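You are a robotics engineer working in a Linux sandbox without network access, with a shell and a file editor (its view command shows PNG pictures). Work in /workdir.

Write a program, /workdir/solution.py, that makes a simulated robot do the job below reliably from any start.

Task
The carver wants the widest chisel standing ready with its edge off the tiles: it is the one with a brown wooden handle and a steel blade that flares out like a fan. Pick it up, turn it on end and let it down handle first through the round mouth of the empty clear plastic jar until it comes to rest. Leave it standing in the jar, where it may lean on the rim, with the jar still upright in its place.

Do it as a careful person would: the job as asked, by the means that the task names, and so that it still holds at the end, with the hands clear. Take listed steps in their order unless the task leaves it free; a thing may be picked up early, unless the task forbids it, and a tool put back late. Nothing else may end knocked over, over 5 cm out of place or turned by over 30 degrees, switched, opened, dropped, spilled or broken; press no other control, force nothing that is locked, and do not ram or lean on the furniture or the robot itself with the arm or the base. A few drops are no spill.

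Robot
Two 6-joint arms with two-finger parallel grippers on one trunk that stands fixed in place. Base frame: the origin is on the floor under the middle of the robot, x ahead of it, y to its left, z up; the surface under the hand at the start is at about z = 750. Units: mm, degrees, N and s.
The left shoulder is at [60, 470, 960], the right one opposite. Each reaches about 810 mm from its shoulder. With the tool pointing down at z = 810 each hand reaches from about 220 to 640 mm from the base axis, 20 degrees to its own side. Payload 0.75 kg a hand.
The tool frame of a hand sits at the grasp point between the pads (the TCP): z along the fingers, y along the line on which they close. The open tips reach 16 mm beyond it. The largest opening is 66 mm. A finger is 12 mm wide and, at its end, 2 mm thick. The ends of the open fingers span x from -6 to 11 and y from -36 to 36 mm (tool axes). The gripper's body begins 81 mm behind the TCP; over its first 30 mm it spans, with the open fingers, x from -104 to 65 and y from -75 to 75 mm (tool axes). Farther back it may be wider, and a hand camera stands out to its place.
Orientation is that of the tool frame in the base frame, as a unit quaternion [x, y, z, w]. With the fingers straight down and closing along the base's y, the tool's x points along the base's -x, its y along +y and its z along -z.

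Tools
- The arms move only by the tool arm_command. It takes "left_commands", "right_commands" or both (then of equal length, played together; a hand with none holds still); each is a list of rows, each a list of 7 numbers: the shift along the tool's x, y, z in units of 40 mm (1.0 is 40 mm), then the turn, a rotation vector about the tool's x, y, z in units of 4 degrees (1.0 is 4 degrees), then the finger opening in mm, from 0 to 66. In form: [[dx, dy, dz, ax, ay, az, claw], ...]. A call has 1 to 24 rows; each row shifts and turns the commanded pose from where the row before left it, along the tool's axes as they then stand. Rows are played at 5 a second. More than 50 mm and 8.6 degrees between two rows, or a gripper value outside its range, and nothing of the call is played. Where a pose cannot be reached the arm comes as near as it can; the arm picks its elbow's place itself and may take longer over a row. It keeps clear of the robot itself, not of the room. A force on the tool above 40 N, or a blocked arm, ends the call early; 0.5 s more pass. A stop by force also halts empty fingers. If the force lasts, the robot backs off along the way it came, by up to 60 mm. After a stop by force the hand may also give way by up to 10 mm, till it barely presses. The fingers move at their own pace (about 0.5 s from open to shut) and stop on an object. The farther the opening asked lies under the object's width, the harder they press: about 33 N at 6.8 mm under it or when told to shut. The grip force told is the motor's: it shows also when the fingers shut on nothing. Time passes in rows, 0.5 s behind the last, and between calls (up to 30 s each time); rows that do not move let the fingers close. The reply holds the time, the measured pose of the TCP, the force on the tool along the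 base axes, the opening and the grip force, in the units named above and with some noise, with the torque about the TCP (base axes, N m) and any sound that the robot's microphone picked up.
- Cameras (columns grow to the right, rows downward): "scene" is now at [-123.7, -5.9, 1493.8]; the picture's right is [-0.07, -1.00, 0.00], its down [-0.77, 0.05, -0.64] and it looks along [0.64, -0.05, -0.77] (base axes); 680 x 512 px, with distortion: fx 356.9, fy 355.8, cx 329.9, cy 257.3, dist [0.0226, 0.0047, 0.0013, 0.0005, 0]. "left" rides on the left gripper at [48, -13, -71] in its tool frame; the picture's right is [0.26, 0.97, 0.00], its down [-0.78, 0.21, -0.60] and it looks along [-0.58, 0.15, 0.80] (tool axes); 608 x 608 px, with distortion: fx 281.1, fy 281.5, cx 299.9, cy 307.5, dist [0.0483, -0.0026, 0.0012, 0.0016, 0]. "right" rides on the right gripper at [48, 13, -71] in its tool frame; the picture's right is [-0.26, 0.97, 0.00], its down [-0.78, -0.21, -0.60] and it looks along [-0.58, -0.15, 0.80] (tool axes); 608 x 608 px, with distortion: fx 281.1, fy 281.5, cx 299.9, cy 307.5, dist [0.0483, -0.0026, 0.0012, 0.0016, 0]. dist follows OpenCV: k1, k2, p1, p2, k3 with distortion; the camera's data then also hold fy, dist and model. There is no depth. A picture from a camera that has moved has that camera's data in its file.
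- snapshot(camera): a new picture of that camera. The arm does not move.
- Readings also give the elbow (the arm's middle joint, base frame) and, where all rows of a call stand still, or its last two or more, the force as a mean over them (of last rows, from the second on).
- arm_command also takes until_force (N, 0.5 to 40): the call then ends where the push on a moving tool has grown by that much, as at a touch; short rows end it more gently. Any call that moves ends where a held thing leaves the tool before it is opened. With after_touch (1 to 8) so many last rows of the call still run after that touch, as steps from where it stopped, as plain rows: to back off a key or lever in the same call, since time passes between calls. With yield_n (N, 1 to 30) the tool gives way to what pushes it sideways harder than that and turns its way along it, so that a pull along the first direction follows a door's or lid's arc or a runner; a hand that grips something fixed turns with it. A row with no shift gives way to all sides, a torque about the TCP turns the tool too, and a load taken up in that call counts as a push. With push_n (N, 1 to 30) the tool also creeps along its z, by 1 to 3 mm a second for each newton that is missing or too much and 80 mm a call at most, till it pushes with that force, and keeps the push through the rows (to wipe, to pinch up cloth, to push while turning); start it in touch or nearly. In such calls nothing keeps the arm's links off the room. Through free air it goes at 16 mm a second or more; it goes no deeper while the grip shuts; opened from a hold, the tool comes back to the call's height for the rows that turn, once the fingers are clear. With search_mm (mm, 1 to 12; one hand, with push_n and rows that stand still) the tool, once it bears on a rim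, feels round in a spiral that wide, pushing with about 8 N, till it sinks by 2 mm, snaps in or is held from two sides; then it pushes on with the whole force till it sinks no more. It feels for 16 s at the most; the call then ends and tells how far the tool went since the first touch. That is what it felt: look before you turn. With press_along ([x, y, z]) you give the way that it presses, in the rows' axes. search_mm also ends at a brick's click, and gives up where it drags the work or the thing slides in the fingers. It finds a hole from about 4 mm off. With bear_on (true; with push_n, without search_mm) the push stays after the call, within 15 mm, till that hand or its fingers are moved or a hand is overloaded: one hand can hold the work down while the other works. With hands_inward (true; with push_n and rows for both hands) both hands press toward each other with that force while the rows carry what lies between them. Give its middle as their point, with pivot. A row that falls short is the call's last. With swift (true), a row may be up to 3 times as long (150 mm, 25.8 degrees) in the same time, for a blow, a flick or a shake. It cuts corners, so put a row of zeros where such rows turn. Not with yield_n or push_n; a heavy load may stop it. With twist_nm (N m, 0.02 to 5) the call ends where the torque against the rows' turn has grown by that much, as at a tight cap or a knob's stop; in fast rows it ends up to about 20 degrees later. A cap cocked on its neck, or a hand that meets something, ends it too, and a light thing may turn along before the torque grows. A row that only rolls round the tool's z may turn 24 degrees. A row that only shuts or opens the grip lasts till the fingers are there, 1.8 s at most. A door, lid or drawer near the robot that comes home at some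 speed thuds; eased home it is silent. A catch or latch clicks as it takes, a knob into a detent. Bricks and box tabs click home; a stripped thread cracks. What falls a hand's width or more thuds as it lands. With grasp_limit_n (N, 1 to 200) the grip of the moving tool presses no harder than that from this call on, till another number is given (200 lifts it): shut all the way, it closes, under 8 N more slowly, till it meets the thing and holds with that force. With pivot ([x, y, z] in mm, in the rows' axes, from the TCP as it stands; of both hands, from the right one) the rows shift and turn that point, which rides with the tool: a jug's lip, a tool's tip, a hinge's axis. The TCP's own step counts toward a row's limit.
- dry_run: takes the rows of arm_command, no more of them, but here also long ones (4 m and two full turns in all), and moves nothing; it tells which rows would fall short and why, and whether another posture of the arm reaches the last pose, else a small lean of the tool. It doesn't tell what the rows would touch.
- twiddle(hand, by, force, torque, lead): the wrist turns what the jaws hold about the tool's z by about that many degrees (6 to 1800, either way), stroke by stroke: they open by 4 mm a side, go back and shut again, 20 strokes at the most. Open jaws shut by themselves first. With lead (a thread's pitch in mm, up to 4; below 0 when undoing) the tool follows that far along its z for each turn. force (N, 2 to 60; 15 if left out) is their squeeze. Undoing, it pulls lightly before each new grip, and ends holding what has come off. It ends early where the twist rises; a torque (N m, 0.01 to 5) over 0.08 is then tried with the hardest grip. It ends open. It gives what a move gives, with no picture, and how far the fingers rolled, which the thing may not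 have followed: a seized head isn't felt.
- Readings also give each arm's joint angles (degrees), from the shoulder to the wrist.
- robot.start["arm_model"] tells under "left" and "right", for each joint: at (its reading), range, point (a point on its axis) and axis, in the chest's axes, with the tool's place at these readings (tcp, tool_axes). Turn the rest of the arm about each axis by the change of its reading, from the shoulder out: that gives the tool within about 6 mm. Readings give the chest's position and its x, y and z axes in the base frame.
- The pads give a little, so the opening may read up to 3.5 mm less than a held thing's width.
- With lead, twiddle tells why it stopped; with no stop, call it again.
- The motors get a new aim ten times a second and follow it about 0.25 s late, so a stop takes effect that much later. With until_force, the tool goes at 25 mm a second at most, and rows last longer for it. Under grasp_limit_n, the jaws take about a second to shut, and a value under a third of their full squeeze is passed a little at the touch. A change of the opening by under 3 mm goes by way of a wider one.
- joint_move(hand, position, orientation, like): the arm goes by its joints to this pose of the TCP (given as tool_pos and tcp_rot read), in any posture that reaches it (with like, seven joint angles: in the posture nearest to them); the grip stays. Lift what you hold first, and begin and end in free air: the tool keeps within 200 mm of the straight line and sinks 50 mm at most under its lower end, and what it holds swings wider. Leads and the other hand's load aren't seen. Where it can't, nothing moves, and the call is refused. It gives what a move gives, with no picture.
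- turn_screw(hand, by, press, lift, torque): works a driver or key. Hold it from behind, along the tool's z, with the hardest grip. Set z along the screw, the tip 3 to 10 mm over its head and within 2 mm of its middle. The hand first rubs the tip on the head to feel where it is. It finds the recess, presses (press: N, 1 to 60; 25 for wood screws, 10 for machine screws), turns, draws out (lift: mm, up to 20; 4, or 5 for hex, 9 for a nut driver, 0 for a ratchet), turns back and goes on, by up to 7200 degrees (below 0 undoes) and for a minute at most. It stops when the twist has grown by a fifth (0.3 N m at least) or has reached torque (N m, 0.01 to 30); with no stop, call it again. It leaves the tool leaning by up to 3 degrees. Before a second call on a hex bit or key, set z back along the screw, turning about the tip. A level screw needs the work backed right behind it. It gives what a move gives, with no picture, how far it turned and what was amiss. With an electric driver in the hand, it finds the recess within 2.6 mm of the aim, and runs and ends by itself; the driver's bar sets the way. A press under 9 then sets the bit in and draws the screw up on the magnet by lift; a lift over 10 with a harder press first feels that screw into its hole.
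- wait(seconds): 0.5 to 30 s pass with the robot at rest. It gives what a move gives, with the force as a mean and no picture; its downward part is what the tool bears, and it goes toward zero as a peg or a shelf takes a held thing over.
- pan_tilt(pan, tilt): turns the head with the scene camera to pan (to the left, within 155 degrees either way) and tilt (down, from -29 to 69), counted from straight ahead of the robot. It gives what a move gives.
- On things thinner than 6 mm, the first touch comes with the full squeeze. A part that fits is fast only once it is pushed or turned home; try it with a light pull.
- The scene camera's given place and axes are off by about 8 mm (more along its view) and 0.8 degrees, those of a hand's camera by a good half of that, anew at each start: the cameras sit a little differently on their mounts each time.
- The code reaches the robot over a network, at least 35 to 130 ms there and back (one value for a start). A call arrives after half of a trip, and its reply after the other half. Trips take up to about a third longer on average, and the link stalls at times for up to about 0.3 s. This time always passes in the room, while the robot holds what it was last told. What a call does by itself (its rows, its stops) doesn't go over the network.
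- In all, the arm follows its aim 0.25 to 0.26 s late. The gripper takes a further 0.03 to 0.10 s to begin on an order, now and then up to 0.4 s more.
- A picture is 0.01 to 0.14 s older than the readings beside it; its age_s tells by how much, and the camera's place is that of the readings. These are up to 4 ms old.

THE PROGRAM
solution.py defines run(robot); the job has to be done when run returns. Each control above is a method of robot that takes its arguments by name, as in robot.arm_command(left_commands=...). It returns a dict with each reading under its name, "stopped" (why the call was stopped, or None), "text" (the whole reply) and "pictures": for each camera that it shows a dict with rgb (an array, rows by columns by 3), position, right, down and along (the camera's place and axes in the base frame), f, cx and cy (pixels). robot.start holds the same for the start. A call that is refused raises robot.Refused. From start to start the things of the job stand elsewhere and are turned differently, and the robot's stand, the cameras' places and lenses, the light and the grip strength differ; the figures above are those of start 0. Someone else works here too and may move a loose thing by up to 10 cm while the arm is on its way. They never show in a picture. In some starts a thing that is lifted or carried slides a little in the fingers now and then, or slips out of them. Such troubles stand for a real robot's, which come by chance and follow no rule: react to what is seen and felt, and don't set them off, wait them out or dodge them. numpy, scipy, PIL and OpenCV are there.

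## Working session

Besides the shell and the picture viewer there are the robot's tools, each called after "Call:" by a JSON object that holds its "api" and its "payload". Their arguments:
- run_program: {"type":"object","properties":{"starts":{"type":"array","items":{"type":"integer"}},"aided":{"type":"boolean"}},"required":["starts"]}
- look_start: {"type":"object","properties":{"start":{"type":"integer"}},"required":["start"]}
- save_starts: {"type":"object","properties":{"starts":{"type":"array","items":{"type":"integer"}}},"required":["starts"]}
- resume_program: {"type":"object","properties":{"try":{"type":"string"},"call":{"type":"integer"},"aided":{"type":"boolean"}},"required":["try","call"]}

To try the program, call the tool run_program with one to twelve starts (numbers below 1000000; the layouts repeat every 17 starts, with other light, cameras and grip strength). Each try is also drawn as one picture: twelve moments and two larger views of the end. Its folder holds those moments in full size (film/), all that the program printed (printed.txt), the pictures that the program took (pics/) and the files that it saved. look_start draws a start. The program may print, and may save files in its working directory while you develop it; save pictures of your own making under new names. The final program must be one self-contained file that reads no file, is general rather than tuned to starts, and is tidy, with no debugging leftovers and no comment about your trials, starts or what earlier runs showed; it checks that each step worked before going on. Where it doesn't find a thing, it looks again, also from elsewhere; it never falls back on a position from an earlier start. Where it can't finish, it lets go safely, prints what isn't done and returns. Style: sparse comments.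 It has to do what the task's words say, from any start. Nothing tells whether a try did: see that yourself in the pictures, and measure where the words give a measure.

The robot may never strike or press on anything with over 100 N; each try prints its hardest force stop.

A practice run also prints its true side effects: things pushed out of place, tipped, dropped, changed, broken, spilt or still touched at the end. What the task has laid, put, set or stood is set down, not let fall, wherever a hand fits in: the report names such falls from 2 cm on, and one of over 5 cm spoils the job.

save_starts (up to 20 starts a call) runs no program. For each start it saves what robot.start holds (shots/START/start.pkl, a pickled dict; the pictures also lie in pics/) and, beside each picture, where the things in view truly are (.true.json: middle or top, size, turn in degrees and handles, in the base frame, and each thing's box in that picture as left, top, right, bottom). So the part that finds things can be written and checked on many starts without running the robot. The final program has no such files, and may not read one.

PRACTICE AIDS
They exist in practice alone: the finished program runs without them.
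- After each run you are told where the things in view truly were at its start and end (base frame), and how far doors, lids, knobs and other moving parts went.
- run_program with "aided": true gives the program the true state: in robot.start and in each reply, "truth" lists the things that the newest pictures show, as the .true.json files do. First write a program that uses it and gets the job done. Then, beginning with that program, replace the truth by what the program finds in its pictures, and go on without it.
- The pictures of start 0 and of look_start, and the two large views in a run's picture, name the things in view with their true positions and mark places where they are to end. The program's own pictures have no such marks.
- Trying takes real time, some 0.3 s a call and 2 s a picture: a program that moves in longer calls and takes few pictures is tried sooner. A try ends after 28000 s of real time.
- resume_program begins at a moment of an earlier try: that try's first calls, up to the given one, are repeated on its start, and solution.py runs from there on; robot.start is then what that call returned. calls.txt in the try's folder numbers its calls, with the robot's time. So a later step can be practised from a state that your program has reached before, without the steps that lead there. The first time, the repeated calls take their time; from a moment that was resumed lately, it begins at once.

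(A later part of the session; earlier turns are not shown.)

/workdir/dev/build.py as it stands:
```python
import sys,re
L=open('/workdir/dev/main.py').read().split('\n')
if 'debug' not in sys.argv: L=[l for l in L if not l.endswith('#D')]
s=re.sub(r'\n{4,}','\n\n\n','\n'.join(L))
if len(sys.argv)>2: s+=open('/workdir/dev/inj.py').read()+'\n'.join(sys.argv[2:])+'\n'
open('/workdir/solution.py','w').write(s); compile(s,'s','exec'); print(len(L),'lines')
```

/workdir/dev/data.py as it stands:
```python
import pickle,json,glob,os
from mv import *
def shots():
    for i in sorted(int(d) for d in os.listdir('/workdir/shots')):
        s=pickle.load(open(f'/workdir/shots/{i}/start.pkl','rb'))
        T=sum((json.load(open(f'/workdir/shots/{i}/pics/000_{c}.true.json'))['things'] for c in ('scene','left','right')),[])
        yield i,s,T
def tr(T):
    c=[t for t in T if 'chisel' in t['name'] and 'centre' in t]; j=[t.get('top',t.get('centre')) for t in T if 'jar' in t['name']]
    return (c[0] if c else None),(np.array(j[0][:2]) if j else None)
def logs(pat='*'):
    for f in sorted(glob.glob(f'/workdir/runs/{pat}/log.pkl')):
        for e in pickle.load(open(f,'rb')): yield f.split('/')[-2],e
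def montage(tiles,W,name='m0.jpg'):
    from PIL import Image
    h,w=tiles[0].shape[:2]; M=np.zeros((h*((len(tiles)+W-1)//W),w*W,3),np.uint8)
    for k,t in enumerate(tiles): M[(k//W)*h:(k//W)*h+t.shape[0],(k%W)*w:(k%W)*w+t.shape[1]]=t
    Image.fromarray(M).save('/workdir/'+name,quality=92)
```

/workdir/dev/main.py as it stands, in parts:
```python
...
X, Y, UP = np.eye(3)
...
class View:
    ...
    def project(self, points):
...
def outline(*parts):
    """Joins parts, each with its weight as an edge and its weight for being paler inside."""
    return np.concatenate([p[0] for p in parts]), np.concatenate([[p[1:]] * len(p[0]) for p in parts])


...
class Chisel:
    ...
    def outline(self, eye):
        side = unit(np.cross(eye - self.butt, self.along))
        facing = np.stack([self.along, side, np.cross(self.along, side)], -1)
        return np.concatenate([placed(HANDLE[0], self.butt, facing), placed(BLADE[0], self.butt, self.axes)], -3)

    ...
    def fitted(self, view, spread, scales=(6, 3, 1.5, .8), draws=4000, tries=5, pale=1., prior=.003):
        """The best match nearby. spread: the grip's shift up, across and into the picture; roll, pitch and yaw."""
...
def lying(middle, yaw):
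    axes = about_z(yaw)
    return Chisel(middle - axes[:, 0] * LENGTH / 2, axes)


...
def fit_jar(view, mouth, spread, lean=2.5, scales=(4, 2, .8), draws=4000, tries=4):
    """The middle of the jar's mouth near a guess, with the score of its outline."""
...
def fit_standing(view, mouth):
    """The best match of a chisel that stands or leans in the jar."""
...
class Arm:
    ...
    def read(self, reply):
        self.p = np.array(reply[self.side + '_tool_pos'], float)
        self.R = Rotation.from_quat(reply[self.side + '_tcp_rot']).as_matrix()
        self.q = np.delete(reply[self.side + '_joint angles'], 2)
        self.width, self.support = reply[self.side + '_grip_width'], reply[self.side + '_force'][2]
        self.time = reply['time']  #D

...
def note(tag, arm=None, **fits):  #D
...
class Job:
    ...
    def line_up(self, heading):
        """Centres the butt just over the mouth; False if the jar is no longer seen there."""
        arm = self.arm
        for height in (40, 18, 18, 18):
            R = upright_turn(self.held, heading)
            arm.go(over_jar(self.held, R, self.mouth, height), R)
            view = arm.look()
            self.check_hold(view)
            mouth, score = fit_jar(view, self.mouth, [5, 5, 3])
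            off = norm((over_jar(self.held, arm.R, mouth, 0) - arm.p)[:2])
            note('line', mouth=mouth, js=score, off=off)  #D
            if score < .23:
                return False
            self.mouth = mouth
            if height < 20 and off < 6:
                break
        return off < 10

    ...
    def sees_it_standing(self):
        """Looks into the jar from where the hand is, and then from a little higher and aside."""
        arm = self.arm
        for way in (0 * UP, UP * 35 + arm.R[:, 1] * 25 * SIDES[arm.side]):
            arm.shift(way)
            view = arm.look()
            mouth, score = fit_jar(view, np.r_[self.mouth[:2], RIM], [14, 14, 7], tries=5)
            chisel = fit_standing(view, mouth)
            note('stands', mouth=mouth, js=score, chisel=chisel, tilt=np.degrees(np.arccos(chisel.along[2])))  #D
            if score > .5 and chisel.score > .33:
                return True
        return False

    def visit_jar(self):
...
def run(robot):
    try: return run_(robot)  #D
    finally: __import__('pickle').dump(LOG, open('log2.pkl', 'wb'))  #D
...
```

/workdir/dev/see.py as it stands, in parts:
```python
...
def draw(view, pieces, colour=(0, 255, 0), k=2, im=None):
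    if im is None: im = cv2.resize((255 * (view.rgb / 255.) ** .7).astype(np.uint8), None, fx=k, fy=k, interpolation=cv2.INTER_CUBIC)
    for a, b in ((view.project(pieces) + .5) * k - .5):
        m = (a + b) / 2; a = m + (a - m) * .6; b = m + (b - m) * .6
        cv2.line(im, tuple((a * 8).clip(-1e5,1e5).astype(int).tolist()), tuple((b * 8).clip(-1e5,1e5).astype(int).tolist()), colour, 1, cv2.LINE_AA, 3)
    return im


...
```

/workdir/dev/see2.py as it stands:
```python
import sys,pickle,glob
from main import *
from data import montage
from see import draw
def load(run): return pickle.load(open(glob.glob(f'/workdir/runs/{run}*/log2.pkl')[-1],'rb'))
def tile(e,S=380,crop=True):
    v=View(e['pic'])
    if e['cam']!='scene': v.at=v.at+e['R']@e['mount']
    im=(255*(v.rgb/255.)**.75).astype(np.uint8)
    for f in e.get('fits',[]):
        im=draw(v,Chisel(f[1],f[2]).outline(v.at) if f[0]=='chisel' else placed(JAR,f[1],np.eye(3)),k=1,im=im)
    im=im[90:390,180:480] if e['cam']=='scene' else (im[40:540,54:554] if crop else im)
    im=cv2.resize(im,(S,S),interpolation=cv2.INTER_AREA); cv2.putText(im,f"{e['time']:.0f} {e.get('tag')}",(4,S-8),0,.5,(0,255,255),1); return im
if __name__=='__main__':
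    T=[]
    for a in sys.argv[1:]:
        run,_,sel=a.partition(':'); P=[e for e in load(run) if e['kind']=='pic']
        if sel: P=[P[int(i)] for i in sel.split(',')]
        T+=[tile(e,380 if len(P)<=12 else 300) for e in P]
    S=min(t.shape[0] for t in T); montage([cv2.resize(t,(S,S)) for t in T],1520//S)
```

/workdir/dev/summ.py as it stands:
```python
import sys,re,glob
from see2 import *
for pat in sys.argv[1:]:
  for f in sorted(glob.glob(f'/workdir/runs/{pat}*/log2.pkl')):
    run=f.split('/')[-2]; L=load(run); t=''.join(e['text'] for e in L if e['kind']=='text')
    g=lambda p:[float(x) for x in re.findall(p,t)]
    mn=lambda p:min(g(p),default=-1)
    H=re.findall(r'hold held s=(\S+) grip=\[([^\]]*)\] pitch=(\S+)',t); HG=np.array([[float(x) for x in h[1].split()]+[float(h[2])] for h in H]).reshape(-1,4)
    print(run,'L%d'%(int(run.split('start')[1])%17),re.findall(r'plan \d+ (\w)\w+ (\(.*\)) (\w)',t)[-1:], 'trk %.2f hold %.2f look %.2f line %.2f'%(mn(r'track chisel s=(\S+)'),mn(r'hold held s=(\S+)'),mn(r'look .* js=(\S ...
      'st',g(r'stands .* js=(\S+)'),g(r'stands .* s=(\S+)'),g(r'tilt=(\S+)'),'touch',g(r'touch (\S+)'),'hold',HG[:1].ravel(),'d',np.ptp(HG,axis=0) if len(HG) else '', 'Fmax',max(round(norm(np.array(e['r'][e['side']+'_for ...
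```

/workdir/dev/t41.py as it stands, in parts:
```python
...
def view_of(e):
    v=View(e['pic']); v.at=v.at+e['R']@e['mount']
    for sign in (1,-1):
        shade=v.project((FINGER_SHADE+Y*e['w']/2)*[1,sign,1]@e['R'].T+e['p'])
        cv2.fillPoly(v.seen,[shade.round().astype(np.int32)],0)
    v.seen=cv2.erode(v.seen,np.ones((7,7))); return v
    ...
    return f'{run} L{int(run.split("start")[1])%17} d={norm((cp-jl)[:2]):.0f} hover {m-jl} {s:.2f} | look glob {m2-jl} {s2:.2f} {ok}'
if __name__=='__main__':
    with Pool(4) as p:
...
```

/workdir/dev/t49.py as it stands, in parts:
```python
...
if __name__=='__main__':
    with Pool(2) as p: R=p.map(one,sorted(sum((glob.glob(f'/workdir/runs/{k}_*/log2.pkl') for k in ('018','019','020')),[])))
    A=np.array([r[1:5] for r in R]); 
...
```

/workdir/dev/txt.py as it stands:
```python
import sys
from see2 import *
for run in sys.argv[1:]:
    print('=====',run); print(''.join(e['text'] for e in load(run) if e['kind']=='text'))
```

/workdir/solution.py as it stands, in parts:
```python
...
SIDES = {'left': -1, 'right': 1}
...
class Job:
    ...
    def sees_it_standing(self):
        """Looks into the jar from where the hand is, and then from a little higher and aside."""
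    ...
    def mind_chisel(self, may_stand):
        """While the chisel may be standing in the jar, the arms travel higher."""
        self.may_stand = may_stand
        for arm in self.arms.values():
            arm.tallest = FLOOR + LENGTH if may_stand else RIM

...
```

View /workdir/m0.jpg

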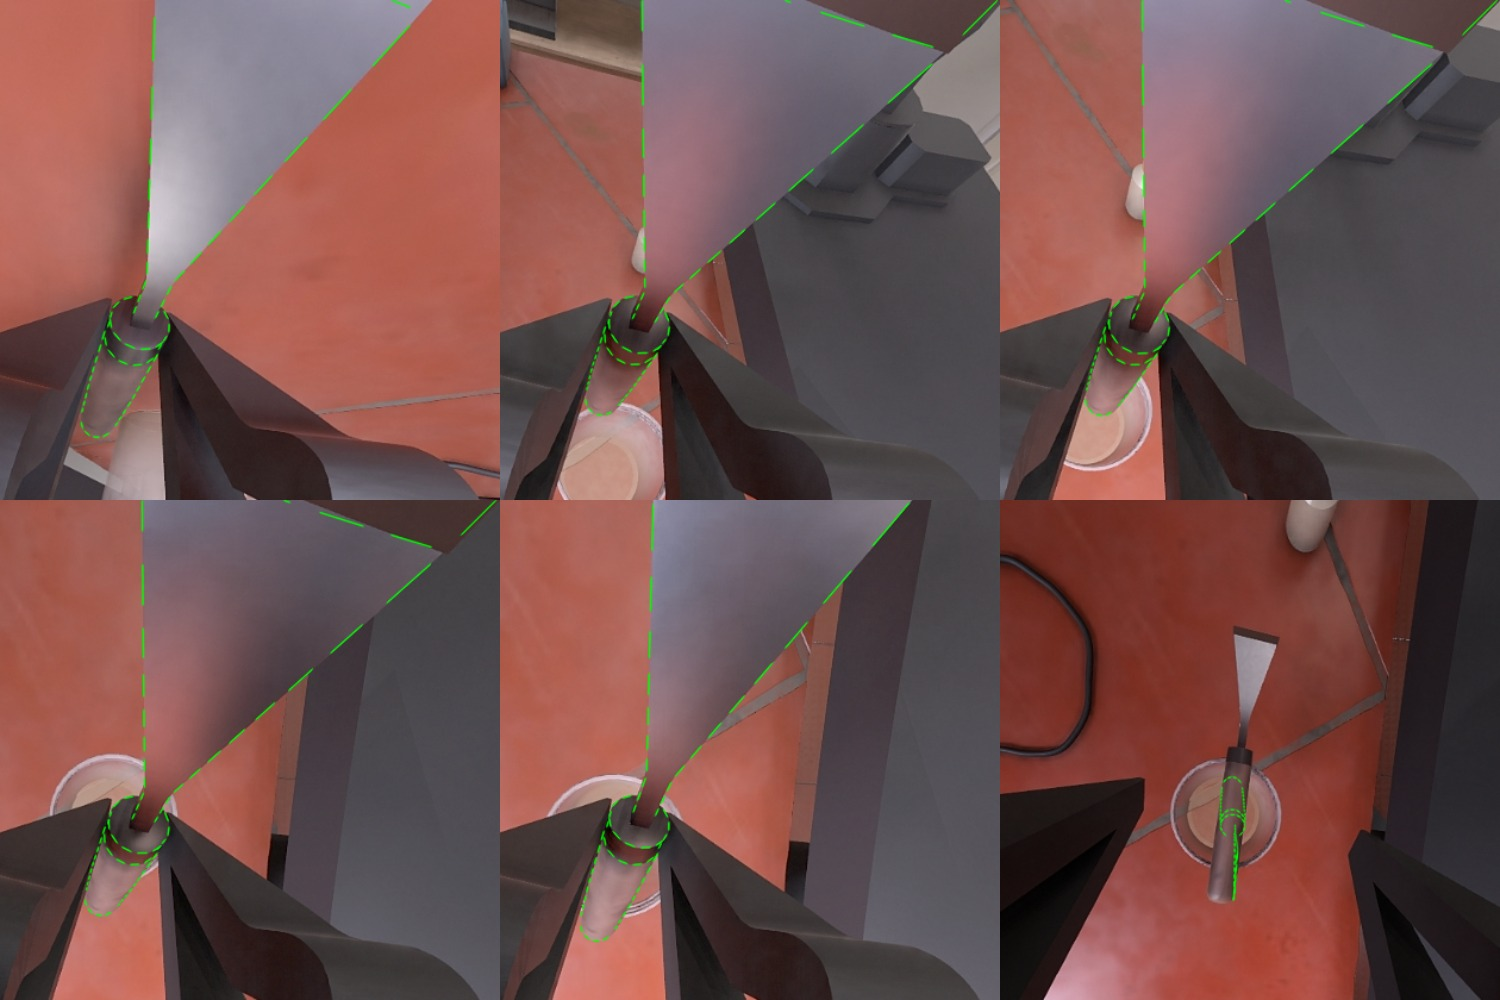

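```bash
cd /workdir/dev; cat > t51.py <<'E'
from see2 import *
import main,json,time
from t41 import view_of
from multiprocessing import Pool
def across(v,m): return lying(m+UP*9,0).fitted(v,[20,20,3,10,3,120],draws=8000,tries=3,pale=.4)
def one(f):
    cv2.setNumThreads(1); run=f.split('/')[-2]; P=[e for e in load(run) if e['kind']=='pic' and e.get('tag')=='stands']
    if not P: return None
    e=P[0]; v=view_of(e); m=[x for x in e['fits'] if x[0]=='jar'][0][1]; c=fit_standing(v,m); a=across(v,m)
    im=draw(v,c.outline(v.at),k=1,im=v.rgb.copy()); u=v.project(m[None])[0].astype(int); im=np.pad(im,((150,150),(150,150),(0,0)))[u[1]+30:u[1]+270,u[0]+30:u[0]+270].copy()
    cv2.putText(im,f'{run[-5:]} {c.score:.2f} {a.score:.2f}',(2,234),0,.5,(0,255,255),1)
    return c.score,a.score,im
if __name__=='__main__':
    with Pool(2) as p: R=[r for r in p.map(one,sorted(sum((glob.glob(f'/workdir/runs/{k}_*/log2.pkl') for k in ('017','018','019','020','021')),[]))) if r]
    A=np.array([r[:2] for r in R]); print(len(A)); print(np.percentile(np.c_[A,A[:,1]-A[:,0]],[0,5,25,50,90,100],axis=0).round(2).tolist())
    from t46 import pic
    v,p,_=pic(78,66); m,s=fit_jar(v,np.array([336,-100,844.]),[14,14,7],tries=5); print('failed',fit_standing(v,m).score,across(v,m).score)
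    R.sort(key=lambda r:r[0]); montage([r[2] for r in R[:12]],6)
E
time python t51.py
```

```text
54
[[0.46, 0.17, -0.37], [0.48, 0.19, -0.35], [0.49, 0.25, -0.29], [0.53, 0.3, -0.22], [0.57, 0.44, -0.11], [0.61, 0.5, -0.08]]
failed 0.43935372240358067 0.7733327494407414
real	2m47.688s
user	4m46.935s
sys	0m22.308s
```

View /workdir/m0.jpg

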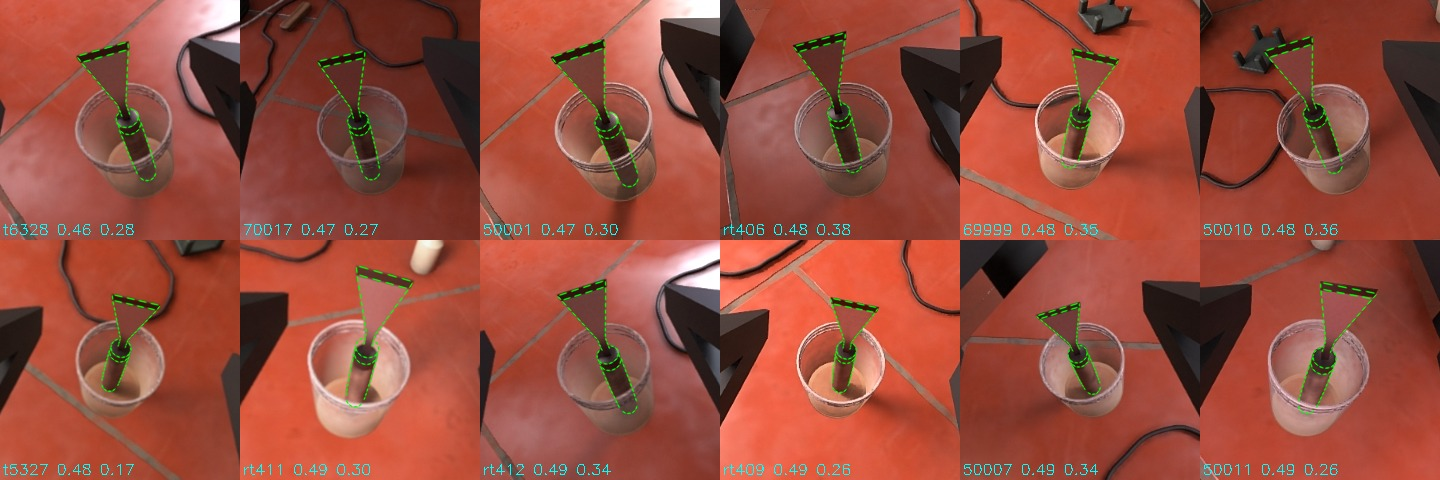

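```bash
cd /workdir/dev; python - <<'E'
s=open('main.py').read()
old=s[s.index("            chisel = fit_standing(view, mouth)\n"):s.index("        return False\n\n    def visit_jar")]
new="""            chisel = fit_standing(view, mouth)
            on_rim = lying(mouth + UP * 9, 0).fitted(view, [20, 20, 3, 10, 3, 120], draws=8000, tries=3, pale=.4)
            note('stands', mouth=mouth, js=score, rim=on_rim.score, chisel=chisel, tilt=np.degrees(np.arccos(chisel.along[2])))  #D
            if score > .5 and chisel.score > max(.33, on_rim.score - .12):
                return True
"""
s=s.replace(old,new)
open('main.py','w').write(s)
E
cp main.py main_v8.py; python build.py debug; sed -n '/def sees_it_standing/,/def visit_jar/p' main.py
```

```text
989 lines
    def sees_it_standing(self):
        """Looks into the jar from where the hand is, and then from a little higher and aside."""
        arm = self.arm
        for way in (0 * UP, UP * 35 + arm.R[:, 1] * 25 * SIDES[arm.side]):
            arm.shift(way)
            view = arm.look()
            mouth, score = fit_jar(view, np.r_[self.mouth[:2], RIM], [14, 14, 7], tries=5)
            chisel = fit_standing(view, mouth)
            on_rim = lying(mouth + UP * 9, 0).fitted(view, [20, 20, 3, 10, 3, 120], draws=8000, tries=3, pale=.4)
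            note('stands', mouth=mouth, js=score, rim=on_rim.score, chisel=chisel, tilt=np.degrees(np.arccos(chisel.along[2])))  #D
            if score > .5 and chisel.score > max(.33, on_rim.score - .12):
                return True
        return False

    def visit_jar(self):
```

Call:
{"api": "resume_program", "payload": {"try": "022_start850009", "call": 60}}

```text
start 850009: the program crashed; ended at 157 s after 0 calls; force stops 0; side effects: none; picture: runs/024_start850009/film.png
truly, at the start (base frame, mm): extra wide flat chisel middle [371.0, 88.0, 759.0], turned 63.0 degrees; plastic jar top [336.0, -100.0, 753.0], turned -90.0 degrees; plastic jar middle [336.0, -100.0, 797.0], turned -90.0 degrees; glue bottle middle [276.0, -350.0, 799.0], turned -90.0 degrees; marking scriber middle [506.0, 213.0, 759.0], turned 98.0 degrees; handpiece cord middle [609.0, -129.0, 753.0]; handpiece rest middle [560.0, -350.0, 765.0], turned -90.0 degrees; pale stick offcut middle [686.0, -108.0, 756.0], turned -68.0 degrees; power switch middle [737.0, -316.0, 842.0], turned to -14.0 degrees (shut -14.0, open 14.0); rotary handpiece middle [676.0, 231.0, 763.0], turned 126.0 degrees; direction switch middle [736.0, -368.0, 845.0], slid to 0.0 (shut 0.0, open 16.0); collet ring middle [676.0, 231.0, 763.0], turned to -0.0 degrees (shut 0.0, open 60.0)
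truly, at the end (base frame, mm): extra wide flat chisel middle [332.0, -130.0, 853.0], turned -97.0 degrees; plastic jar top [339.0, -103.0, 753.0], turned -84.0 degrees; plastic jar middle [339.0, -103.0, 797.0], turned -84.0 degrees; glue bottle middle [276.0, -350.0, 799.0], turned -90.0 degrees; handpiece cord middle [609.0, -129.0, 753.0]; marking scriber middle [506.0, 213.0, 759.0], turned 98.0 degrees; large whetstone middle [580.0, -580.0, 764.0], turned -10.0 degrees; whetstone soaking trough middle [560.0, -675.0, 777.0], turned 0.0 degrees; handpiece rest middle [560.0, -350.0, 765.0], turned -90.0 degrees; pale stick offcut middle [686.0, -108.0, 756.0], turned -68.0 degrees
truly, parts that move: power switch turns from -14 (shut) to 14 (open) degrees: -14 at the start, -14 to -14 on the way, -14 at the end; direction switch slides from 0 (shut) to 16 (open) mm: 0 at the start, 0 to 0 on the way, 0 at the end; collet ring turns from 0 (shut) to 60 (open) degrees: -0 at the start, -0 to -0 on the way, -0 at the end
Traceback (most recent call last):
  File "solution.py", line 972, in run
    try: return run_(robot)  #D
                ~~~~^^^^^^^
  File "solution.py", line 975, in run_
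    job = Job(robot)
  File "solution.py", line 685, in __init__
    self.robot, self.arms = robot, {side: Arm(robot, side) for side in SIDES}
                                          ~~~^^^^^^^^^^^^^
  File "solution.py", line 542, in __init__
    view = View(robot.start['pictures'][side])
                ~~~~~~~~~~~~~~~~~~~~~~~^^^^^^
KeyError: 'left'
```

```bash
cd /workdir/dev; python build.py debug; cat >> ../solution.py <<'E'

_init0 = Job.__init__
def _init(self, robot):
    P = robot.start.setdefault('pictures', {})
    for side in SIDES:
        P[side] = robot.snapshot(camera=side)['pictures'][side]
    _init0(self, robot)
    self.mouth = np.array([338, -101, 844.]); self.mind_chisel(True)
    print('stands?', self.sees_it_standing())
Job.__init__ = _init
E
```

```text
989 lines
```

Call:
{"api": "resume_program", "payload": {"try": "022_start850009", "call": 60}}

```text
start 850009: the program ran to its end; ended at 788 s after 191 calls; force stops 0; side effects: none; picture: runs/025_start850009/film.png
truly, at the start (base frame, mm): extra wide flat chisel middle [371.0, 88.0, 759.0], turned 63.0 degrees; plastic jar top [336.0, -100.0, 753.0], turned -90.0 degrees; plastic jar middle [336.0, -100.0, 797.0], turned -90.0 degrees; glue bottle middle [276.0, -350.0, 799.0], turned -90.0 degrees; marking scriber middle [506.0, 213.0, 759.0], turned 98.0 degrees; handpiece cord middle [609.0, -129.0, 753.0]; handpiece rest middle [560.0, -350.0, 765.0], turned -90.0 degrees; pale stick offcut middle [686.0, -108.0, 756.0], turned -68.0 degrees; power switch middle [737.0, -316.0, 842.0], turned to -14.0 degrees (shut -14.0, open 14.0); rotary handpiece middle [676.0, 231.0, 763.0], turned 126.0 degrees; direction switch middle [736.0, -368.0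, 845.0], slid to 0.0 (shut 0.0, open 16.0); collet ring middle [676.0, 231.0, 763.0], turned to -0.0 degrees (shut 0.0, open 60.0)
truly, at the end (base frame, mm): extra wide flat chisel middle [332.0, -130.0, 853.0], turned -97.0 degrees; plastic jar top [339.0, -103.0, 753.0], turned -84.0 degrees; plastic jar middle [339.0, -103.0, 797.0], turned -84.0 degrees; glue bottle middle [276.0, -350.0, 799.0], turned -90.0 degrees; handpiece rest middle [560.0, -350.0, 765.0], turned -90.0 degrees; handpiece cord middle [609.0, -129.0, 753.0]
truly, parts that move: power switch turns from -14 (shut) to 14 (open) degrees: -14 at the start, -14 to -14 on the way, -14 at the end; direction switch slides from 0 (shut) to 16 (open) mm: 0 at the start, 0 to 0 on the way, 0 at the end; collet ring turns from 0 (shut) to 60 (open) degrees: -0 at the start, -0 to -0 on the way, -0 at the end
stands? False
Setback: the chisel lies out of reach
Setback: the chisel lies out of reach
Setback: the chisel lies out of reach
Setback: the chisel lies out of reach
Setback: the chisel lies out of reach
Setback: the chisel lies out of reach
Setback: the chisel lies out of reach
Setback: the chisel lies out of reach
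Not done: the chisel is not standing in the jar.
```

```bash
cd /workdir/dev; python build.py debug
```

```text
989 lines
```

Call:
{"api": "run_program", "payload": {"starts": [850012,850013,850014,850015,850016,850026,850043,850018,850020,850022,850025,850028]}}

```text
start 850012: the program ran to its end; ended at 167 s after 70 calls; force stops 0; side effects: none; picture: runs/026_start850012/film.png
truly, at the start (base frame, mm): extra wide flat chisel middle [317.0, 145.0, 759.0], turned 129.0 degrees; plastic jar top [380.0, -116.0, 753.0], turned -90.0 degrees; plastic jar middle [380.0, -116.0, 797.0], turned -90.0 degrees; marking scriber middle [506.0, 163.0, 759.0], turned 98.0 degrees; glue bottle middle [320.0, -366.0, 799.0], turned -90.0 degrees; handpiece cord middle [609.0, -179.0, 753.0]; rotary handpiece middle [676.0, 181.0, 763.0], turned 126.0 degrees; collet ring middle [676.0, 181.0, 763.0], turned to -0.0 degrees (shut 0.0, open 60.0)
truly, at the end (base frame, mm): extra wide flat chisel middle [378.0, -139.0, 841.0], turned -87.0 degrees; plastic jar top [380.0, -116.0, 753.0], turned -90.0 degrees; glue bottle middle [320.0, -366.0, 799.0], turned -90.0 degrees; handpiece rest middle [560.0, -400.0, 765.0], turned -90.0 degrees; large whetstone middle [580.0, -630.0, 764.0], turned -10.0 degrees; whetstone soaking trough middle [560.0, -725.0, 777.0], turned 0.0 degrees
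truly, parts that move: collet ring turns from 0 (shut) to 60 (open) degrees: -0 at the start, -0 to -0 on the way, -0 at the end; power switch turns from -14 (shut) to 14 (open) degrees: -14 at the start, -14 to -14 on the way, -14 at the end
The chisel stands in the jar.

start 850013: the program ran to its end; ended at 160 s after 67 calls; force stops 0; side effects: none; picture: runs/026_start850013/film.png
truly, at the start (base frame, mm): extra wide flat chisel middle [450.0, -7.0, 759.0], turned -87.0 degrees; plastic jar top [430.0, -216.0, 753.0], turned -90.0 degrees; plastic jar middle [430.0, -216.0, 797.0], turned -90.0 degrees; handpiece rest middle [610.0, -350.0, 765.0], turned -90.0 degrees; glue bottle middle [370.0, -466.0, 799.0], turned -90.0 degrees; handpiece cord middle [659.0, -129.0, 753.0]; power switch middle [787.0, -316.0, 842.0], turned to -14.0 degrees (shut -14.0, open 14.0); direction switch middle [786.0, -368.0, 845.0], slid to 0.0 (shut 0.0, open 16.0); pale stick offcut middle [736.0, -108.0, 756.0], turned -68.0 degrees; large whetstone middle [630.0, -580.0, 764.0], turned -10.0 degrees; speed dial middle [849.0, -350.0, 853.0], turned to 0.0 degrees (shut 0.0, open 270.0); motor control box middle [830.0, -350.0, 794.0], turned -90.0 degrees; marking scriber middle [556.0, 213.0, 759.0], turned 98.0 degrees
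truly, at the end (base frame, mm): extra wide flat chisel middle [426.0, -211.0, 843.0], turned 149.0 degrees; plastic jar top [428.0, -217.0, 753.0], turned -91.0 degrees; glue bottle middle [370.0, -466.0, 799.0], turned -90.0 degrees; plastic jar middle [428.0, -217.0, 797.0], turned -91.0 degrees; large whetstone middle [630.0, -580.0, 764.0], turned -10.0 degrees; whetstone soaking trough middle [610.0, -675.0, 777.0], turned 0.0 degrees
truly, parts that move: power switch turns from -14 (shut) to 14 (open) degrees: -14 at the start, -14 to -14 on the way, -14 at the end; direction switch slides from 0 (shut) to 16 (open) mm: 0 at the start, 0 to 0 on the way, 0 at the end; speed dial turns from 0 (shut) to 270 (open) degrees: 0 at the start, 0 to 0 on the way, 0 at the end; collet ring turns from 0 (shut) to 60 (open) degrees: -0 at the start, -0 to -0 on the way, -0 at the end
The chisel stands in the jar.

start 850014: the program ran to its end; ended at 160 s after 65 calls; force stops 0; side effects: none; picture: runs/026_start850014/film.png
truly, at the start (base frame, mm): extra wide flat chisel middle [238.0, 287.0, 759.0], turned -110.0 degrees; plastic jar top [380.0, 149.0, 753.0], turned -90.0 degrees; glue bottle middle [320.0, -101.0, 799.0], turned -90.0 degrees; plastic jar middle [380.0, 149.0, 797.0], turned -90.0 degrees; marking scriber middle [506.0, 263.0, 759.0], turned 98.0 degrees; handpiece cord middle [609.0, -79.0, 753.0]; rough prop block middle [689.0, 486.0, 772.0], turned -149.0 degrees; rotary handpiece middle [676.0, 281.0, 763.0], turned 126.0 degrees; collet ring middle [676.0, 281.0, 763.0], turned to -0.0 degrees (shut 0.0, open 60.0); rough prop block middle [659.0, 649.0, 772.0], turned -143.0 degrees; pale stick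 offcut middle [686.0, -58.0, 756.0], turned -68.0 degrees
truly, at the end (base frame, mm): extra wide flat chisel middle [377.0, 151.0, 843.0], turned -87.0 degrees; plastic jar top [380.0, 149.0, 753.0], turned -90.0 degrees; whetstone soaking trough middle [560.0, -625.0, 777.0], turned 0.0 degrees; large whetstone middle [580.0, -530.0, 764.0], turned -10.0 degrees
truly, parts that move: collet ring turns from 0 (shut) to 60 (open) degrees: -0 at the start, -0 to -0 on the way, -0 at the end
The chisel stands in the jar.

start 850015: the program ran to its end; ended at 172 s after 73 calls; force stops 0; side effects: none; picture: runs/026_start850015/film.png
truly, at the start (base frame, mm): extra wide flat chisel middle [348.0, -61.0, 759.0], turned 171.0 degrees; plastic jar top [430.0, -337.0, 753.0], turned -90.0 degrees; plastic jar middle [430.0, -337.0, 797.0], turned -90.0 degrees; marking scriber middle [556.0, 163.0, 759.0], turned 98.0 degrees; glue bottle middle [370.0, -587.0, 799.0], turned -90.0 degrees; handpiece cord middle [659.0, -179.0, 753.0]; handpiece rest middle [610.0, -400.0, 765.0], turned -90.0 degrees; rotary handpiece middle [726.0, 181.0, 763.0], turned 126.0 degrees
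truly, at the end (base frame, mm): extra wide flat chisel middle [432.0, -339.0, 843.0], turned -113.0 degrees; glue bottle middle [370.0, -587.0, 799.0], turned -90.0 degrees; plastic jar middle [430.0, -337.0, 797.0], turned -90.0 degrees; handpiece rest middle [610.0, -400.0, 765.0], turned -90.0 degrees
truly, parts that move: power switch turns from -14 (shut) to 14 (open) degrees: -14 at the start, -14 to -14 on the way, -14 at the end; speed dial turns from 0 (shut) to 270 (open) degrees: 0 at the start, 0 to 0 on the way, 0 at the end
The chisel stands in the jar.

start 850016: the program ran to its end; ended at 158 s after 68 calls; force stops 0; side effects: none; picture: runs/026_start850016/film.png
truly, at the start (base frame, mm): extra wide flat chisel middle [419.0, 27.0, 759.0], turned 163.0 degrees; glue bottle middle [420.0, -319.0, 799.0], turned -90.0 degrees; plastic jar middle [480.0, -69.0, 797.0], turned -90.0 degrees; handpiece cord middle [709.0, -179.0, 753.0]; marking scriber middle [606.0, 163.0, 759.0], turned 98.0 degrees; handpiece rest middle [660.0, -400.0, 765.0], turned -90.0 degrees
truly, at the end (base frame, mm): extra wide flat chisel middle [479.0, -67.0, 843.0], turned -58.0 degrees; plastic jar top [480.0, -69.0, 753.0], turned -90.0 degrees; glue bottle middle [420.0, -319.0, 799.0], turned -90.0 degrees
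truly, parts that move: collet ring turns from 0 (shut) to 60 (open) degrees: -0 at the start, -0 to -0 on the way, -0 at the end
The chisel stands in the jar.

start 850026: the program ran to its end; ended at 183 s after 76 calls; force stops 0; side effects: none; picture: runs/026_start850026/film.png
truly, at the start (base frame, mm): extra wide flat chisel middle [371.0, 88.0, 759.0], turned 63.0 degrees; plastic jar top [336.0, -100.0, 753.0], turned -90.0 degrees; plastic jar middle [336.0, -100.0, 797.0], turned -90.0 degrees; glue bottle middle [276.0, -350.0, 799.0], turned -90.0 degrees; marking scriber middle [506.0, 213.0, 759.0], turned 98.0 degrees; handpiece rest middle [560.0, -350.0, 765.0], turned -90.0 degrees; handpiece cord middle [609.0, -129.0, 753.0]; pale stick offcut middle [686.0, -108.0, 756.0], turned -68.0 degrees; power switch middle [737.0, -316.0, 842.0], turned to -14.0 degrees (shut -14.0, open 14.0); direction switch middle [736.0, -368.0, 845.0], slid to 0.0 (shut 0.0, open 16.0); rotary handpiece middle [676.0, 231.0, 763.0], turned 126.0 degrees
truly, at the end (base frame, mm): extra wide flat chisel middle [334.0, -103.0, 843.0], turned -65.0 degrees; plastic jar top [336.0, -100.0, 753.0], turned -90.0 degrees; glue bottle middle [276.0, -350.0, 799.0], turned -90.0 degrees; large whetstone middle [580.0, -580.0, 764.0], turned -10.0 degrees; whetstone soaking trough middle [560.0, -675.0, 777.0], turned 0.0 degrees; handpiece rest middle [560.0, -350.0, 765.0], turned -90.0 degrees
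truly, parts that move: power switch turns from -14 (shut) to 14 (open) degrees: -14 at the start, -14 to -14 on the way, -14 at the end; direction switch slides from 0 (shut) to 16 (open) mm: 0 at the start, 0 to 0 on the way, 0 at the end; collet ring turns from 0 (shut) to 60 (open) degrees: -0 at the start, -0 to -0 on the way, -0 at the end
The chisel stands in the jar.

start 850043: the program ran to its end; ended at 171 s after 68 calls; force stops 0; side effects: none; picture: runs/026_start850043/film.png
truly, at the start (base frame, mm): extra wide flat chisel middle [371.0, 88.0, 759.0], turned 63.0 degrees; plastic jar top [336.0, -100.0, 753.0], turned -90.0 degrees; plastic jar middle [336.0, -100.0, 797.0], turned -90.0 degrees; glue bottle middle [276.0, -350.0, 799.0], turned -90.0 degrees; handpiece cord middle [609.0, -129.0, 753.0]; marking scriber middle [506.0, 213.0, 759.0], turned 98.0 degrees; handpiece rest middle [560.0, -350.0, 765.0], turned -90.0 degrees; pale stick offcut middle [686.0, -108.0, 756.0], turned -68.0 degrees
truly, at the end (base frame, mm): extra wide flat chisel middle [333.0, -105.0, 843.0], turned -72.0 degrees; plastic jar top [336.0, -100.0, 753.0], turned -90.0 degrees; glue bottle middle [276.0, -350.0, 799.0], turned -90.0 degrees; large whetstone middle [580.0, -580.0, 764.0], turned -10.0 degrees; whetstone soaking trough middle [560.0, -675.0, 777.0], turned 0.0 degrees; handpiece rest middle [560.0, -350.0, 765.0], turned -90.0 degrees
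truly, parts that move: collet ring turns from 0 (shut) to 60 (open) degrees: -0 at the start, -0 to -0 on the way, -0 at the end
The chisel stands in the jar.

start 850018: the program ran to its end; ended at 164 s after 69 calls; force stops 0; side effects: none; picture: runs/026_start850018/film.png
truly, at the start (base frame, mm): extra wide flat chisel middle [372.0, 330.0, 759.0], turned 139.0 degrees; plastic jar top [480.0, -12.0, 753.0], turned -90.0 degrees; plastic jar middle [480.0, -12.0, 797.0], turned -90.0 degrees; marking scriber middle [606.0, 213.0, 759.0], turned 98.0 degrees; glue bottle middle [420.0, -262.0, 799.0], turned -90.0 degrees; rough prop block middle [789.0, 436.0, 772.0], turned -149.0 degrees; rotary handpiece middle [776.0, 231.0, 763.0], turned 126.0 degrees; collet ring middle [776.0, 231.0, 763.0], turned to -0.0 degrees (shut 0.0, open 60.0); rough prop block middle [759.0, 599.0, 772.0], turned -143.0 degrees
truly, at the end (base frame, mm): extra wide flat chisel middle [482.0, -16.0, 843.0], turned -111.0 degrees; plastic jar top [480.0, -11.0, 753.0], turned -90.0 degrees; glue bottle middle [420.0, -262.0, 799.0], turned -90.0 degrees
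truly, parts that move: collet ring turns from 0 (shut) to 60 (open) degrees: -0 at the start, -0 to -0 on the way, -0 at the end
The chisel stands in the jar.

start 850020: the program ran to its end; ended at 169 s after 73 calls; force stops 0; side effects: none; picture: runs/026_start850020/film.png
truly, at the start (base frame, mm): extra wide flat chisel middle [290.0, 134.0, 759.0], turned -118.0 degrees; plastic jar top [430.0, 42.0, 753.0], turned -90.0 degrees; plastic jar middle [430.0, 42.0, 797.0], turned -90.0 degrees; glue bottle middle [370.0, -208.0, 799.0], turned -90.0 degrees; marking scriber middle [556.0, 213.0, 759.0], turned 98.0 degrees; rotary handpiece middle [726.0, 231.0, 763.0], turned 126.0 degrees; collet ring middle [726.0, 231.0, 763.0], turned to -0.0 degrees (shut 0.0, open 60.0); rough prop block middle [739.0, 436.0, 772.0], turned -149.0 degrees; handpiece cord middle [659.0, -129.0, 753.0]; rough prop block middle [709.0, 599.0, 772.0], turned -143.0 degrees; pale stick offcut middle [736.0, -108.0, 756.0], turned -68.0 degrees
truly, at the end (base frame, mm): extra wide flat chisel middle [430.0, 41.0, 843.0], turned -59.0 degrees; plastic jar top [430.0, 42.0, 753.0], turned -90.0 degrees; glue bottle middle [370.0, -208.0, 799.0], turned -90.0 degrees; large whetstone middle [630.0, -580.0, 764.0], turned -10.0 degrees; whetstone soaking trough middle [610.0, -675.0, 777.0], turned 0.0 degrees
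truly, parts that move: collet ring turns from 0 (shut) to 60 (open) degrees: -0 at the start, -0 to -0 on the way, -0 at the end
The chisel stands in the jar.

start 850022: the program ran to its end; ended at 234 s after 97 calls; force stops 0; side effects: none; picture: runs/026_start850022/film.png
truly, at the start (base frame, mm): extra wide flat chisel middle [379.0, 10.0, 759.0], turned 12.0 degrees; plastic jar top [377.0, -100.0, 753.0], turned -90.0 degrees; plastic jar middle [377.0, -100.0, 797.0], turned -90.0 degrees; glue bottle middle [317.0, -350.0, 799.0], turned -90.0 degrees; marking scriber middle [606.0, 213.0, 759.0], turned 98.0 degrees
truly, at the end (base frame, mm): extra wide flat chisel middle [377.0, -98.0, 843.0], turned -75.0 degrees; glue bottle middle [317.0, -350.0, 799.0], turned -90.0 degrees
truly, parts that move: collet ring turns from 0 (shut) to 60 (open) degrees: -0 at the start, -0 to -0 on the way, -0 at the end
The chisel stands in the jar.

start 850025: the program ran to its end; ended at 150 s after 65 calls; force stops 0; side effects: none; picture: runs/026_start850025/film.png
truly, at the start (base frame, mm): extra wide flat chisel middle [303.0, 300.0, 759.0], turned 144.0 degrees; plastic jar top [380.0, 117.0, 753.0], turned -90.0 degrees; plastic jar middle [380.0, 117.0, 797.0], turned -90.0 degrees; glue bottle middle [320.0, -133.0, 799.0], turned -90.0 degrees; marking scriber middle [506.0, 263.0, 759.0], turned 98.0 degrees; handpiece cord middle [609.0, -79.0, 753.0]; rotary handpiece middle [676.0, 281.0, 763.0], turned 126.0 degrees; rough prop block middle [689.0, 486.0, 772.0], turned -149.0 degrees; collet ring middle [676.0, 281.0, 763.0], turned to -0.0 degrees (shut 0.0, open 60.0);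 pale stick offcut middle [686.0, -58.0, 756.0], turned -68.0 degrees
truly, at the end (base frame, mm): extra wide flat chisel middle [381.0, 93.0, 840.0], turned -76.0 degrees; plastic jar top [380.0, 117.0, 753.0], turned -90.0 degrees; whetstone soaking trough middle [560.0, -625.0, 777.0], turned 0.0 degrees; large whetstone middle [580.0, -530.0, 764.0], turned -10.0 degrees
truly, parts that move: collet ring turns from 0 (shut) to 60 (open) degrees: -0 at the start, -0 to -0 on the way, -0 at the end
The chisel stands in the jar.

start 850028: the program ran to its end; ended at 183 s after 71 calls; force stops 0; side effects: none; picture: runs/026_start850028/film.png
truly, at the start (base frame, mm): extra wide flat chisel middle [249.0, 86.0, 759.0], turned -82.0 degrees; plastic jar top [380.0, -37.0, 753.0], turned -90.0 degrees; plastic jar middle [380.0, -37.0, 797.0], turned -90.0 degrees; marking scriber middle [506.0, 213.0, 759.0], turned 98.0 degrees; glue bottle middle [320.0, -287.0, 799.0], turned -90.0 degrees; rotary handpiece middle [676.0, 231.0, 763.0], turned 126.0 degrees; collet ring middle [676.0, 231.0, 763.0], turned to -0.0 degrees (shut 0.0, open 60.0); handpiece cord middle [609.0, -129.0, 753.0]; rough prop block middle [689.0, 436.0, 772.0], turned -149.0 degrees
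truly, at the end (base frame, mm): extra wide flat chisel middle [376.0, -36.0, 843.0], turned -108.0 degrees; plastic jar top [380.0, -37.0, 753.0], turned -90.0 degrees; glue bottle middle [320.0, -287.0, 799.0], turned -90.0 degrees; large whetstone middle [580.0, -580.0, 764.0], turned -10.0 degrees; whetstone soaking trough middle [560.0, -675.0, 777.0], turned 0.0 degrees; handpiece rest middle [560.0, -350.0, 765.0], turned -90.0 degrees
truly, parts that move: collet ring turns from 0 (shut) to 60 (open) degrees: -0 at the start, -0 to -0 on the way, -0 at the end; power switch turns from -14 (shut) to 14 (open) degrees: -14 at the start, -14 to -14 on the way, -14 at the end; direction switch slides from 0 (shut) to 16 (open) mm: 0 at the start, 0 to 0 on the way, 0 at the end
The chisel stands in the jar.
```

```bash
cd /workdir/dev; python summ.py 026; python txt.py 026_start850022 | cut -c1-220
```

```text
026_start850012 L12 [('l', '(16, 0, 0)', 'T')] trk 0.90 hold 0.40 look 0.59 line 0.44 st [0.96] [0.59] [17.11] touch [-1.7, 7.0] hold [-1.4  0.4 -6.5 15. ] d [0.5 0.2 0.3 0. ] Fmax 28 SB 0
026_start850013 L13 [('r', '(22, 0, 6)', 'T')] trk 0.69 hold 0.31 look 0.44 line 0.42 st [0.83] [0.49] [5.48] touch [6.8, 8.1] hold [ 1.7 -1.5 -2.7 21. ] d [0.6 0.3 0.3 0. ] Fmax 23 SB 0
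026_start850014 L14 [('l', '(16, -15, -6)', 'T')] trk 0.84 hold 0.38 look 0.54 line 0.50 st [0.97] [0.54] [1.2] touch [2.3, 4.8] hold [ 0.5  0.3 -3.5 18. ] d [0.3 0.1 0.4 1. ] Fmax 19 SB 0
026_start850015 L15 [('r', '(22, 0, 0)', 'T')] trk 0.85 hold 0.36 look 0.75 line 0.58 st [0.95] [0.51] [2.82] touch [-0.9, 2.5] hold [-2.4 -0.2 -5.9 21. ] d [0.6 0.1 0.4 1. ] Fmax 23 SB 0
026_start850016 L16 [('l', '(28, 0, 0)', 'T')] trk 0.88 hold 0.37 look 0.61 line 0.44 st [0.97] [0.54] [0.58] touch [0.3, 7.1] hold [-2.   0.3 -5.4 27. ] d [0.2 0.2 0.2 0. ] Fmax 26 SB 0
026_start850018 L1 [('l', '(28, 8, 6)', 'T')] trk 0.90 hold 0.32 look 0.78 line 0.41 st [0.94] [0.56] [3.46] touch [1.2, 3.8] hold [-1.1 -0.  -4.8 26. ] d [0.8 0.2 0.5 1. ] Fmax 24 SB 0
026_start850020 L3 [('l', '(28, 0, 0)', 'T')] trk 0.69 hold 0.37 look 0.59 line 0.42 st [0.98] [0.53] [2.78] touch [-1.6, 3.5] hold [-3.8 -0.1 -6.3 27. ] d [0.4 0.1 0.6 1. ] Fmax 20 SB 0
026_start850022 L5 [('l', '(22, -15, -6)', 'T')] trk 0.74 hold 0.28 look 0.57 line 0.42 st [0.89] [0.48] [4.3] touch [0.1, 4.5, 5.0, 7.5] hold [-1.   0.5 -2.4 22. ] d [0.7 1.1 0.4 3. ] Fmax 34 SB 0
026_start850025 L8 [('l', '(10, -8, -6)', 'T')] trk 0.85 hold 0.45 look 0.52 line 0.45 st [0.97] [0.59] [17.44] touch [0.2, 3.5] hold [-0.1  0.2 -6.2  8. ] d [0.8 0.2 0.3 3. ] Fmax 29 SB 0
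026_start850026 L9 [('l', '(28, 0, 0)', 'T')] trk 0.89 hold 0.31 look 0.69 line 0.46 st [0.91] [0.55] [0.54] touch [-0.8, 7.2] hold [-2.   0.1 -5.5 28. ] d [0.3 0.5 0.5 9. ] Fmax 26 SB 0
026_start850028 L11 [('r', '(22, 0, -6)', 'T')] trk 0.85 hold 0.25 look 0.63 line 0.41 st [0.94] [0.55] [3.29] touch [1.3, 6.7] hold [-2.7 -0.  -6.2 21. ] d [1.8 0.6 0.5 1. ] Fmax 22 SB 0
026_start850043 L9 [('l', '(28, 0, 0)', 'T')] trk 0.95 hold 0.27 look 0.67 line 0.56 st [1.03] [0.52] [0.54] touch [0.2, 7.4] hold [-2.4  0.  -5.6 28. ] d [1.6 0.8 1.4 5. ] Fmax 26 SB 0
===== 026_start850022
[10] survey chisel s=0.72 grip=[373.3  10.9 758.4] yaw=12 like=1.43 mouth=[ 367.7 -101.7  845.4] js=0.75
plan 22 left (22, -8, -6) True
[26] hover chisel s=1.16 grip=[-13.1  -5.4 135.7] pitch=20 skew=9.0 like=1.81 mount=[-0.  -0.3 -0.2]
[26] recheck mouth=[ 367.5 -102.1  845.9] js=0.74 drift=[9.8 5.9 0. ]
plan 24 left (22, -15, -6) True
[41] hover chisel s=1.17 grip=[-23.1  -1.7 144.1] pitch=21 skew=5.5 like=1.82 mount=[ 0.  -0.3 -0.3]
[41] recheck mouth=[ 367.4 -101.7  846.4] js=0.73 drift=[9.9 5.8 0. ]
plan 17 left (22, -15, -6) True
[55] track chisel s=1.15 grip=[-28.   -0.1  89.8] pitch=20 skew=5.7 at=[386.8  17.3 764.5]
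[60] track chisel s=1.08 grip=[-28.5   3.4  39. ] pitch=20 skew=5.4 at=[388.3  16.8 764.1]
   go 5 [0.2 0.3 0.8]
[69] track chisel s=0.85 grip=[2.1 0.2 5.8] pitch=21 skew=5.5 at=[390.   14.7 763. ]
12.4/-3 12.4/2 12.7/2 9.1/1 7.7/1 4.9/2 2.8/4 1.6/4 0.6/5 0.1/9 0.1/10 touch 0.1 5.6 [-0.1 -1. ]
[83] track chisel s=0.74 grip=[-4.2 -0.7 -0. ] pitch=20 skew=4.4 at=[388.1  12.5 760.7]
4.4/7 4.5/9 touch 4.5 3.8 [2.5 0.8]
[89] track chisel s=0.79 grip=[-4.1 -0.4  0.4] pitch=20 skew=4.7 at=[388.   12.5 760.3]
4.9/4 4.9/6 5.0/9 5.0/11 touch 5.0 1.5 [2.2 1.3]
[96] track chisel s=0.81 grip=[-3.7  0.4  0.7] pitch=20 skew=4.6 at=[388.   12.1 760.3]
[103] hold held s=0.48 grip=[-1.   0.5 -2.4] pitch=22 skew=-0.0 near=0.26 far=0.48 w=17.7
placing 6 -100
[133] hold held s=0.28 grip=[-1.6 -0.6 -2.5] pitch=20 skew=-0.3 near=0.28 far=0.28 w=16.7
[133] look mouth=[ 386.3 -101.2  848. ] js=0.57 was=[377.3 -95.9 846.4]
   go 5 [-0.7 -0.4  2.1]
[155] hold held s=0.29 grip=[-1.  -0.5 -2.4] pitch=20 skew=-0.2 near=0.29 far=0.29 w=16.7
[155] line mouth=[ 386.5 -102.3  847.3] js=0.45 off=0.86
[173] hold held s=0.28 grip=[-1.4 -0.5 -2.5] pitch=20 skew=-0.1 near=0.28 far=0.28 w=16.7
[173] line mouth=[ 385.4 -101.6  848.1] js=0.42 off=3.0
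[188] hold held s=0.28 grip=[-1.2 -0.5 -2.4] pitch=20 skew=0.1 near=0.28 far=0.33 w=16.7
butt [  1.8  -1.6 -13.2]
17.8/6 14.1/5 9.2/4 7.8/6 7.8/6 7.6/8 7.3/9 7.5/9 touch 7.5 2.5 [ 1.8 -2.2]
[208] hold held s=0.32 grip=[-1.7 -0.6 -2.8] pitch=19 skew=0.1 near=0.32 far=0.33 w=16.7
butt [  1.3  -0.4 -82.3]
[222] stands mouth=[ 382.8 -103.5  852.5] js=0.89 rim=0.3 chisel s=0.48 grip=[ 381.9 -102.2  859.1] yaw=114 tilt=4.3
way 1025 0 21
[234] end
```

```bash
cd /workdir/dev; python build.py debug "PLAN={0:'drop_jar',3:'jar_late',7:'lay_late',10:'drop_travel',6:'jar_far',2:'chisel_late'}" "ANG=120"; for s in 680 683 687 690 686 682; do echo -n "$((s%17)) "; done
```

```text
989 lines
0 3 7 10 6 2 
```

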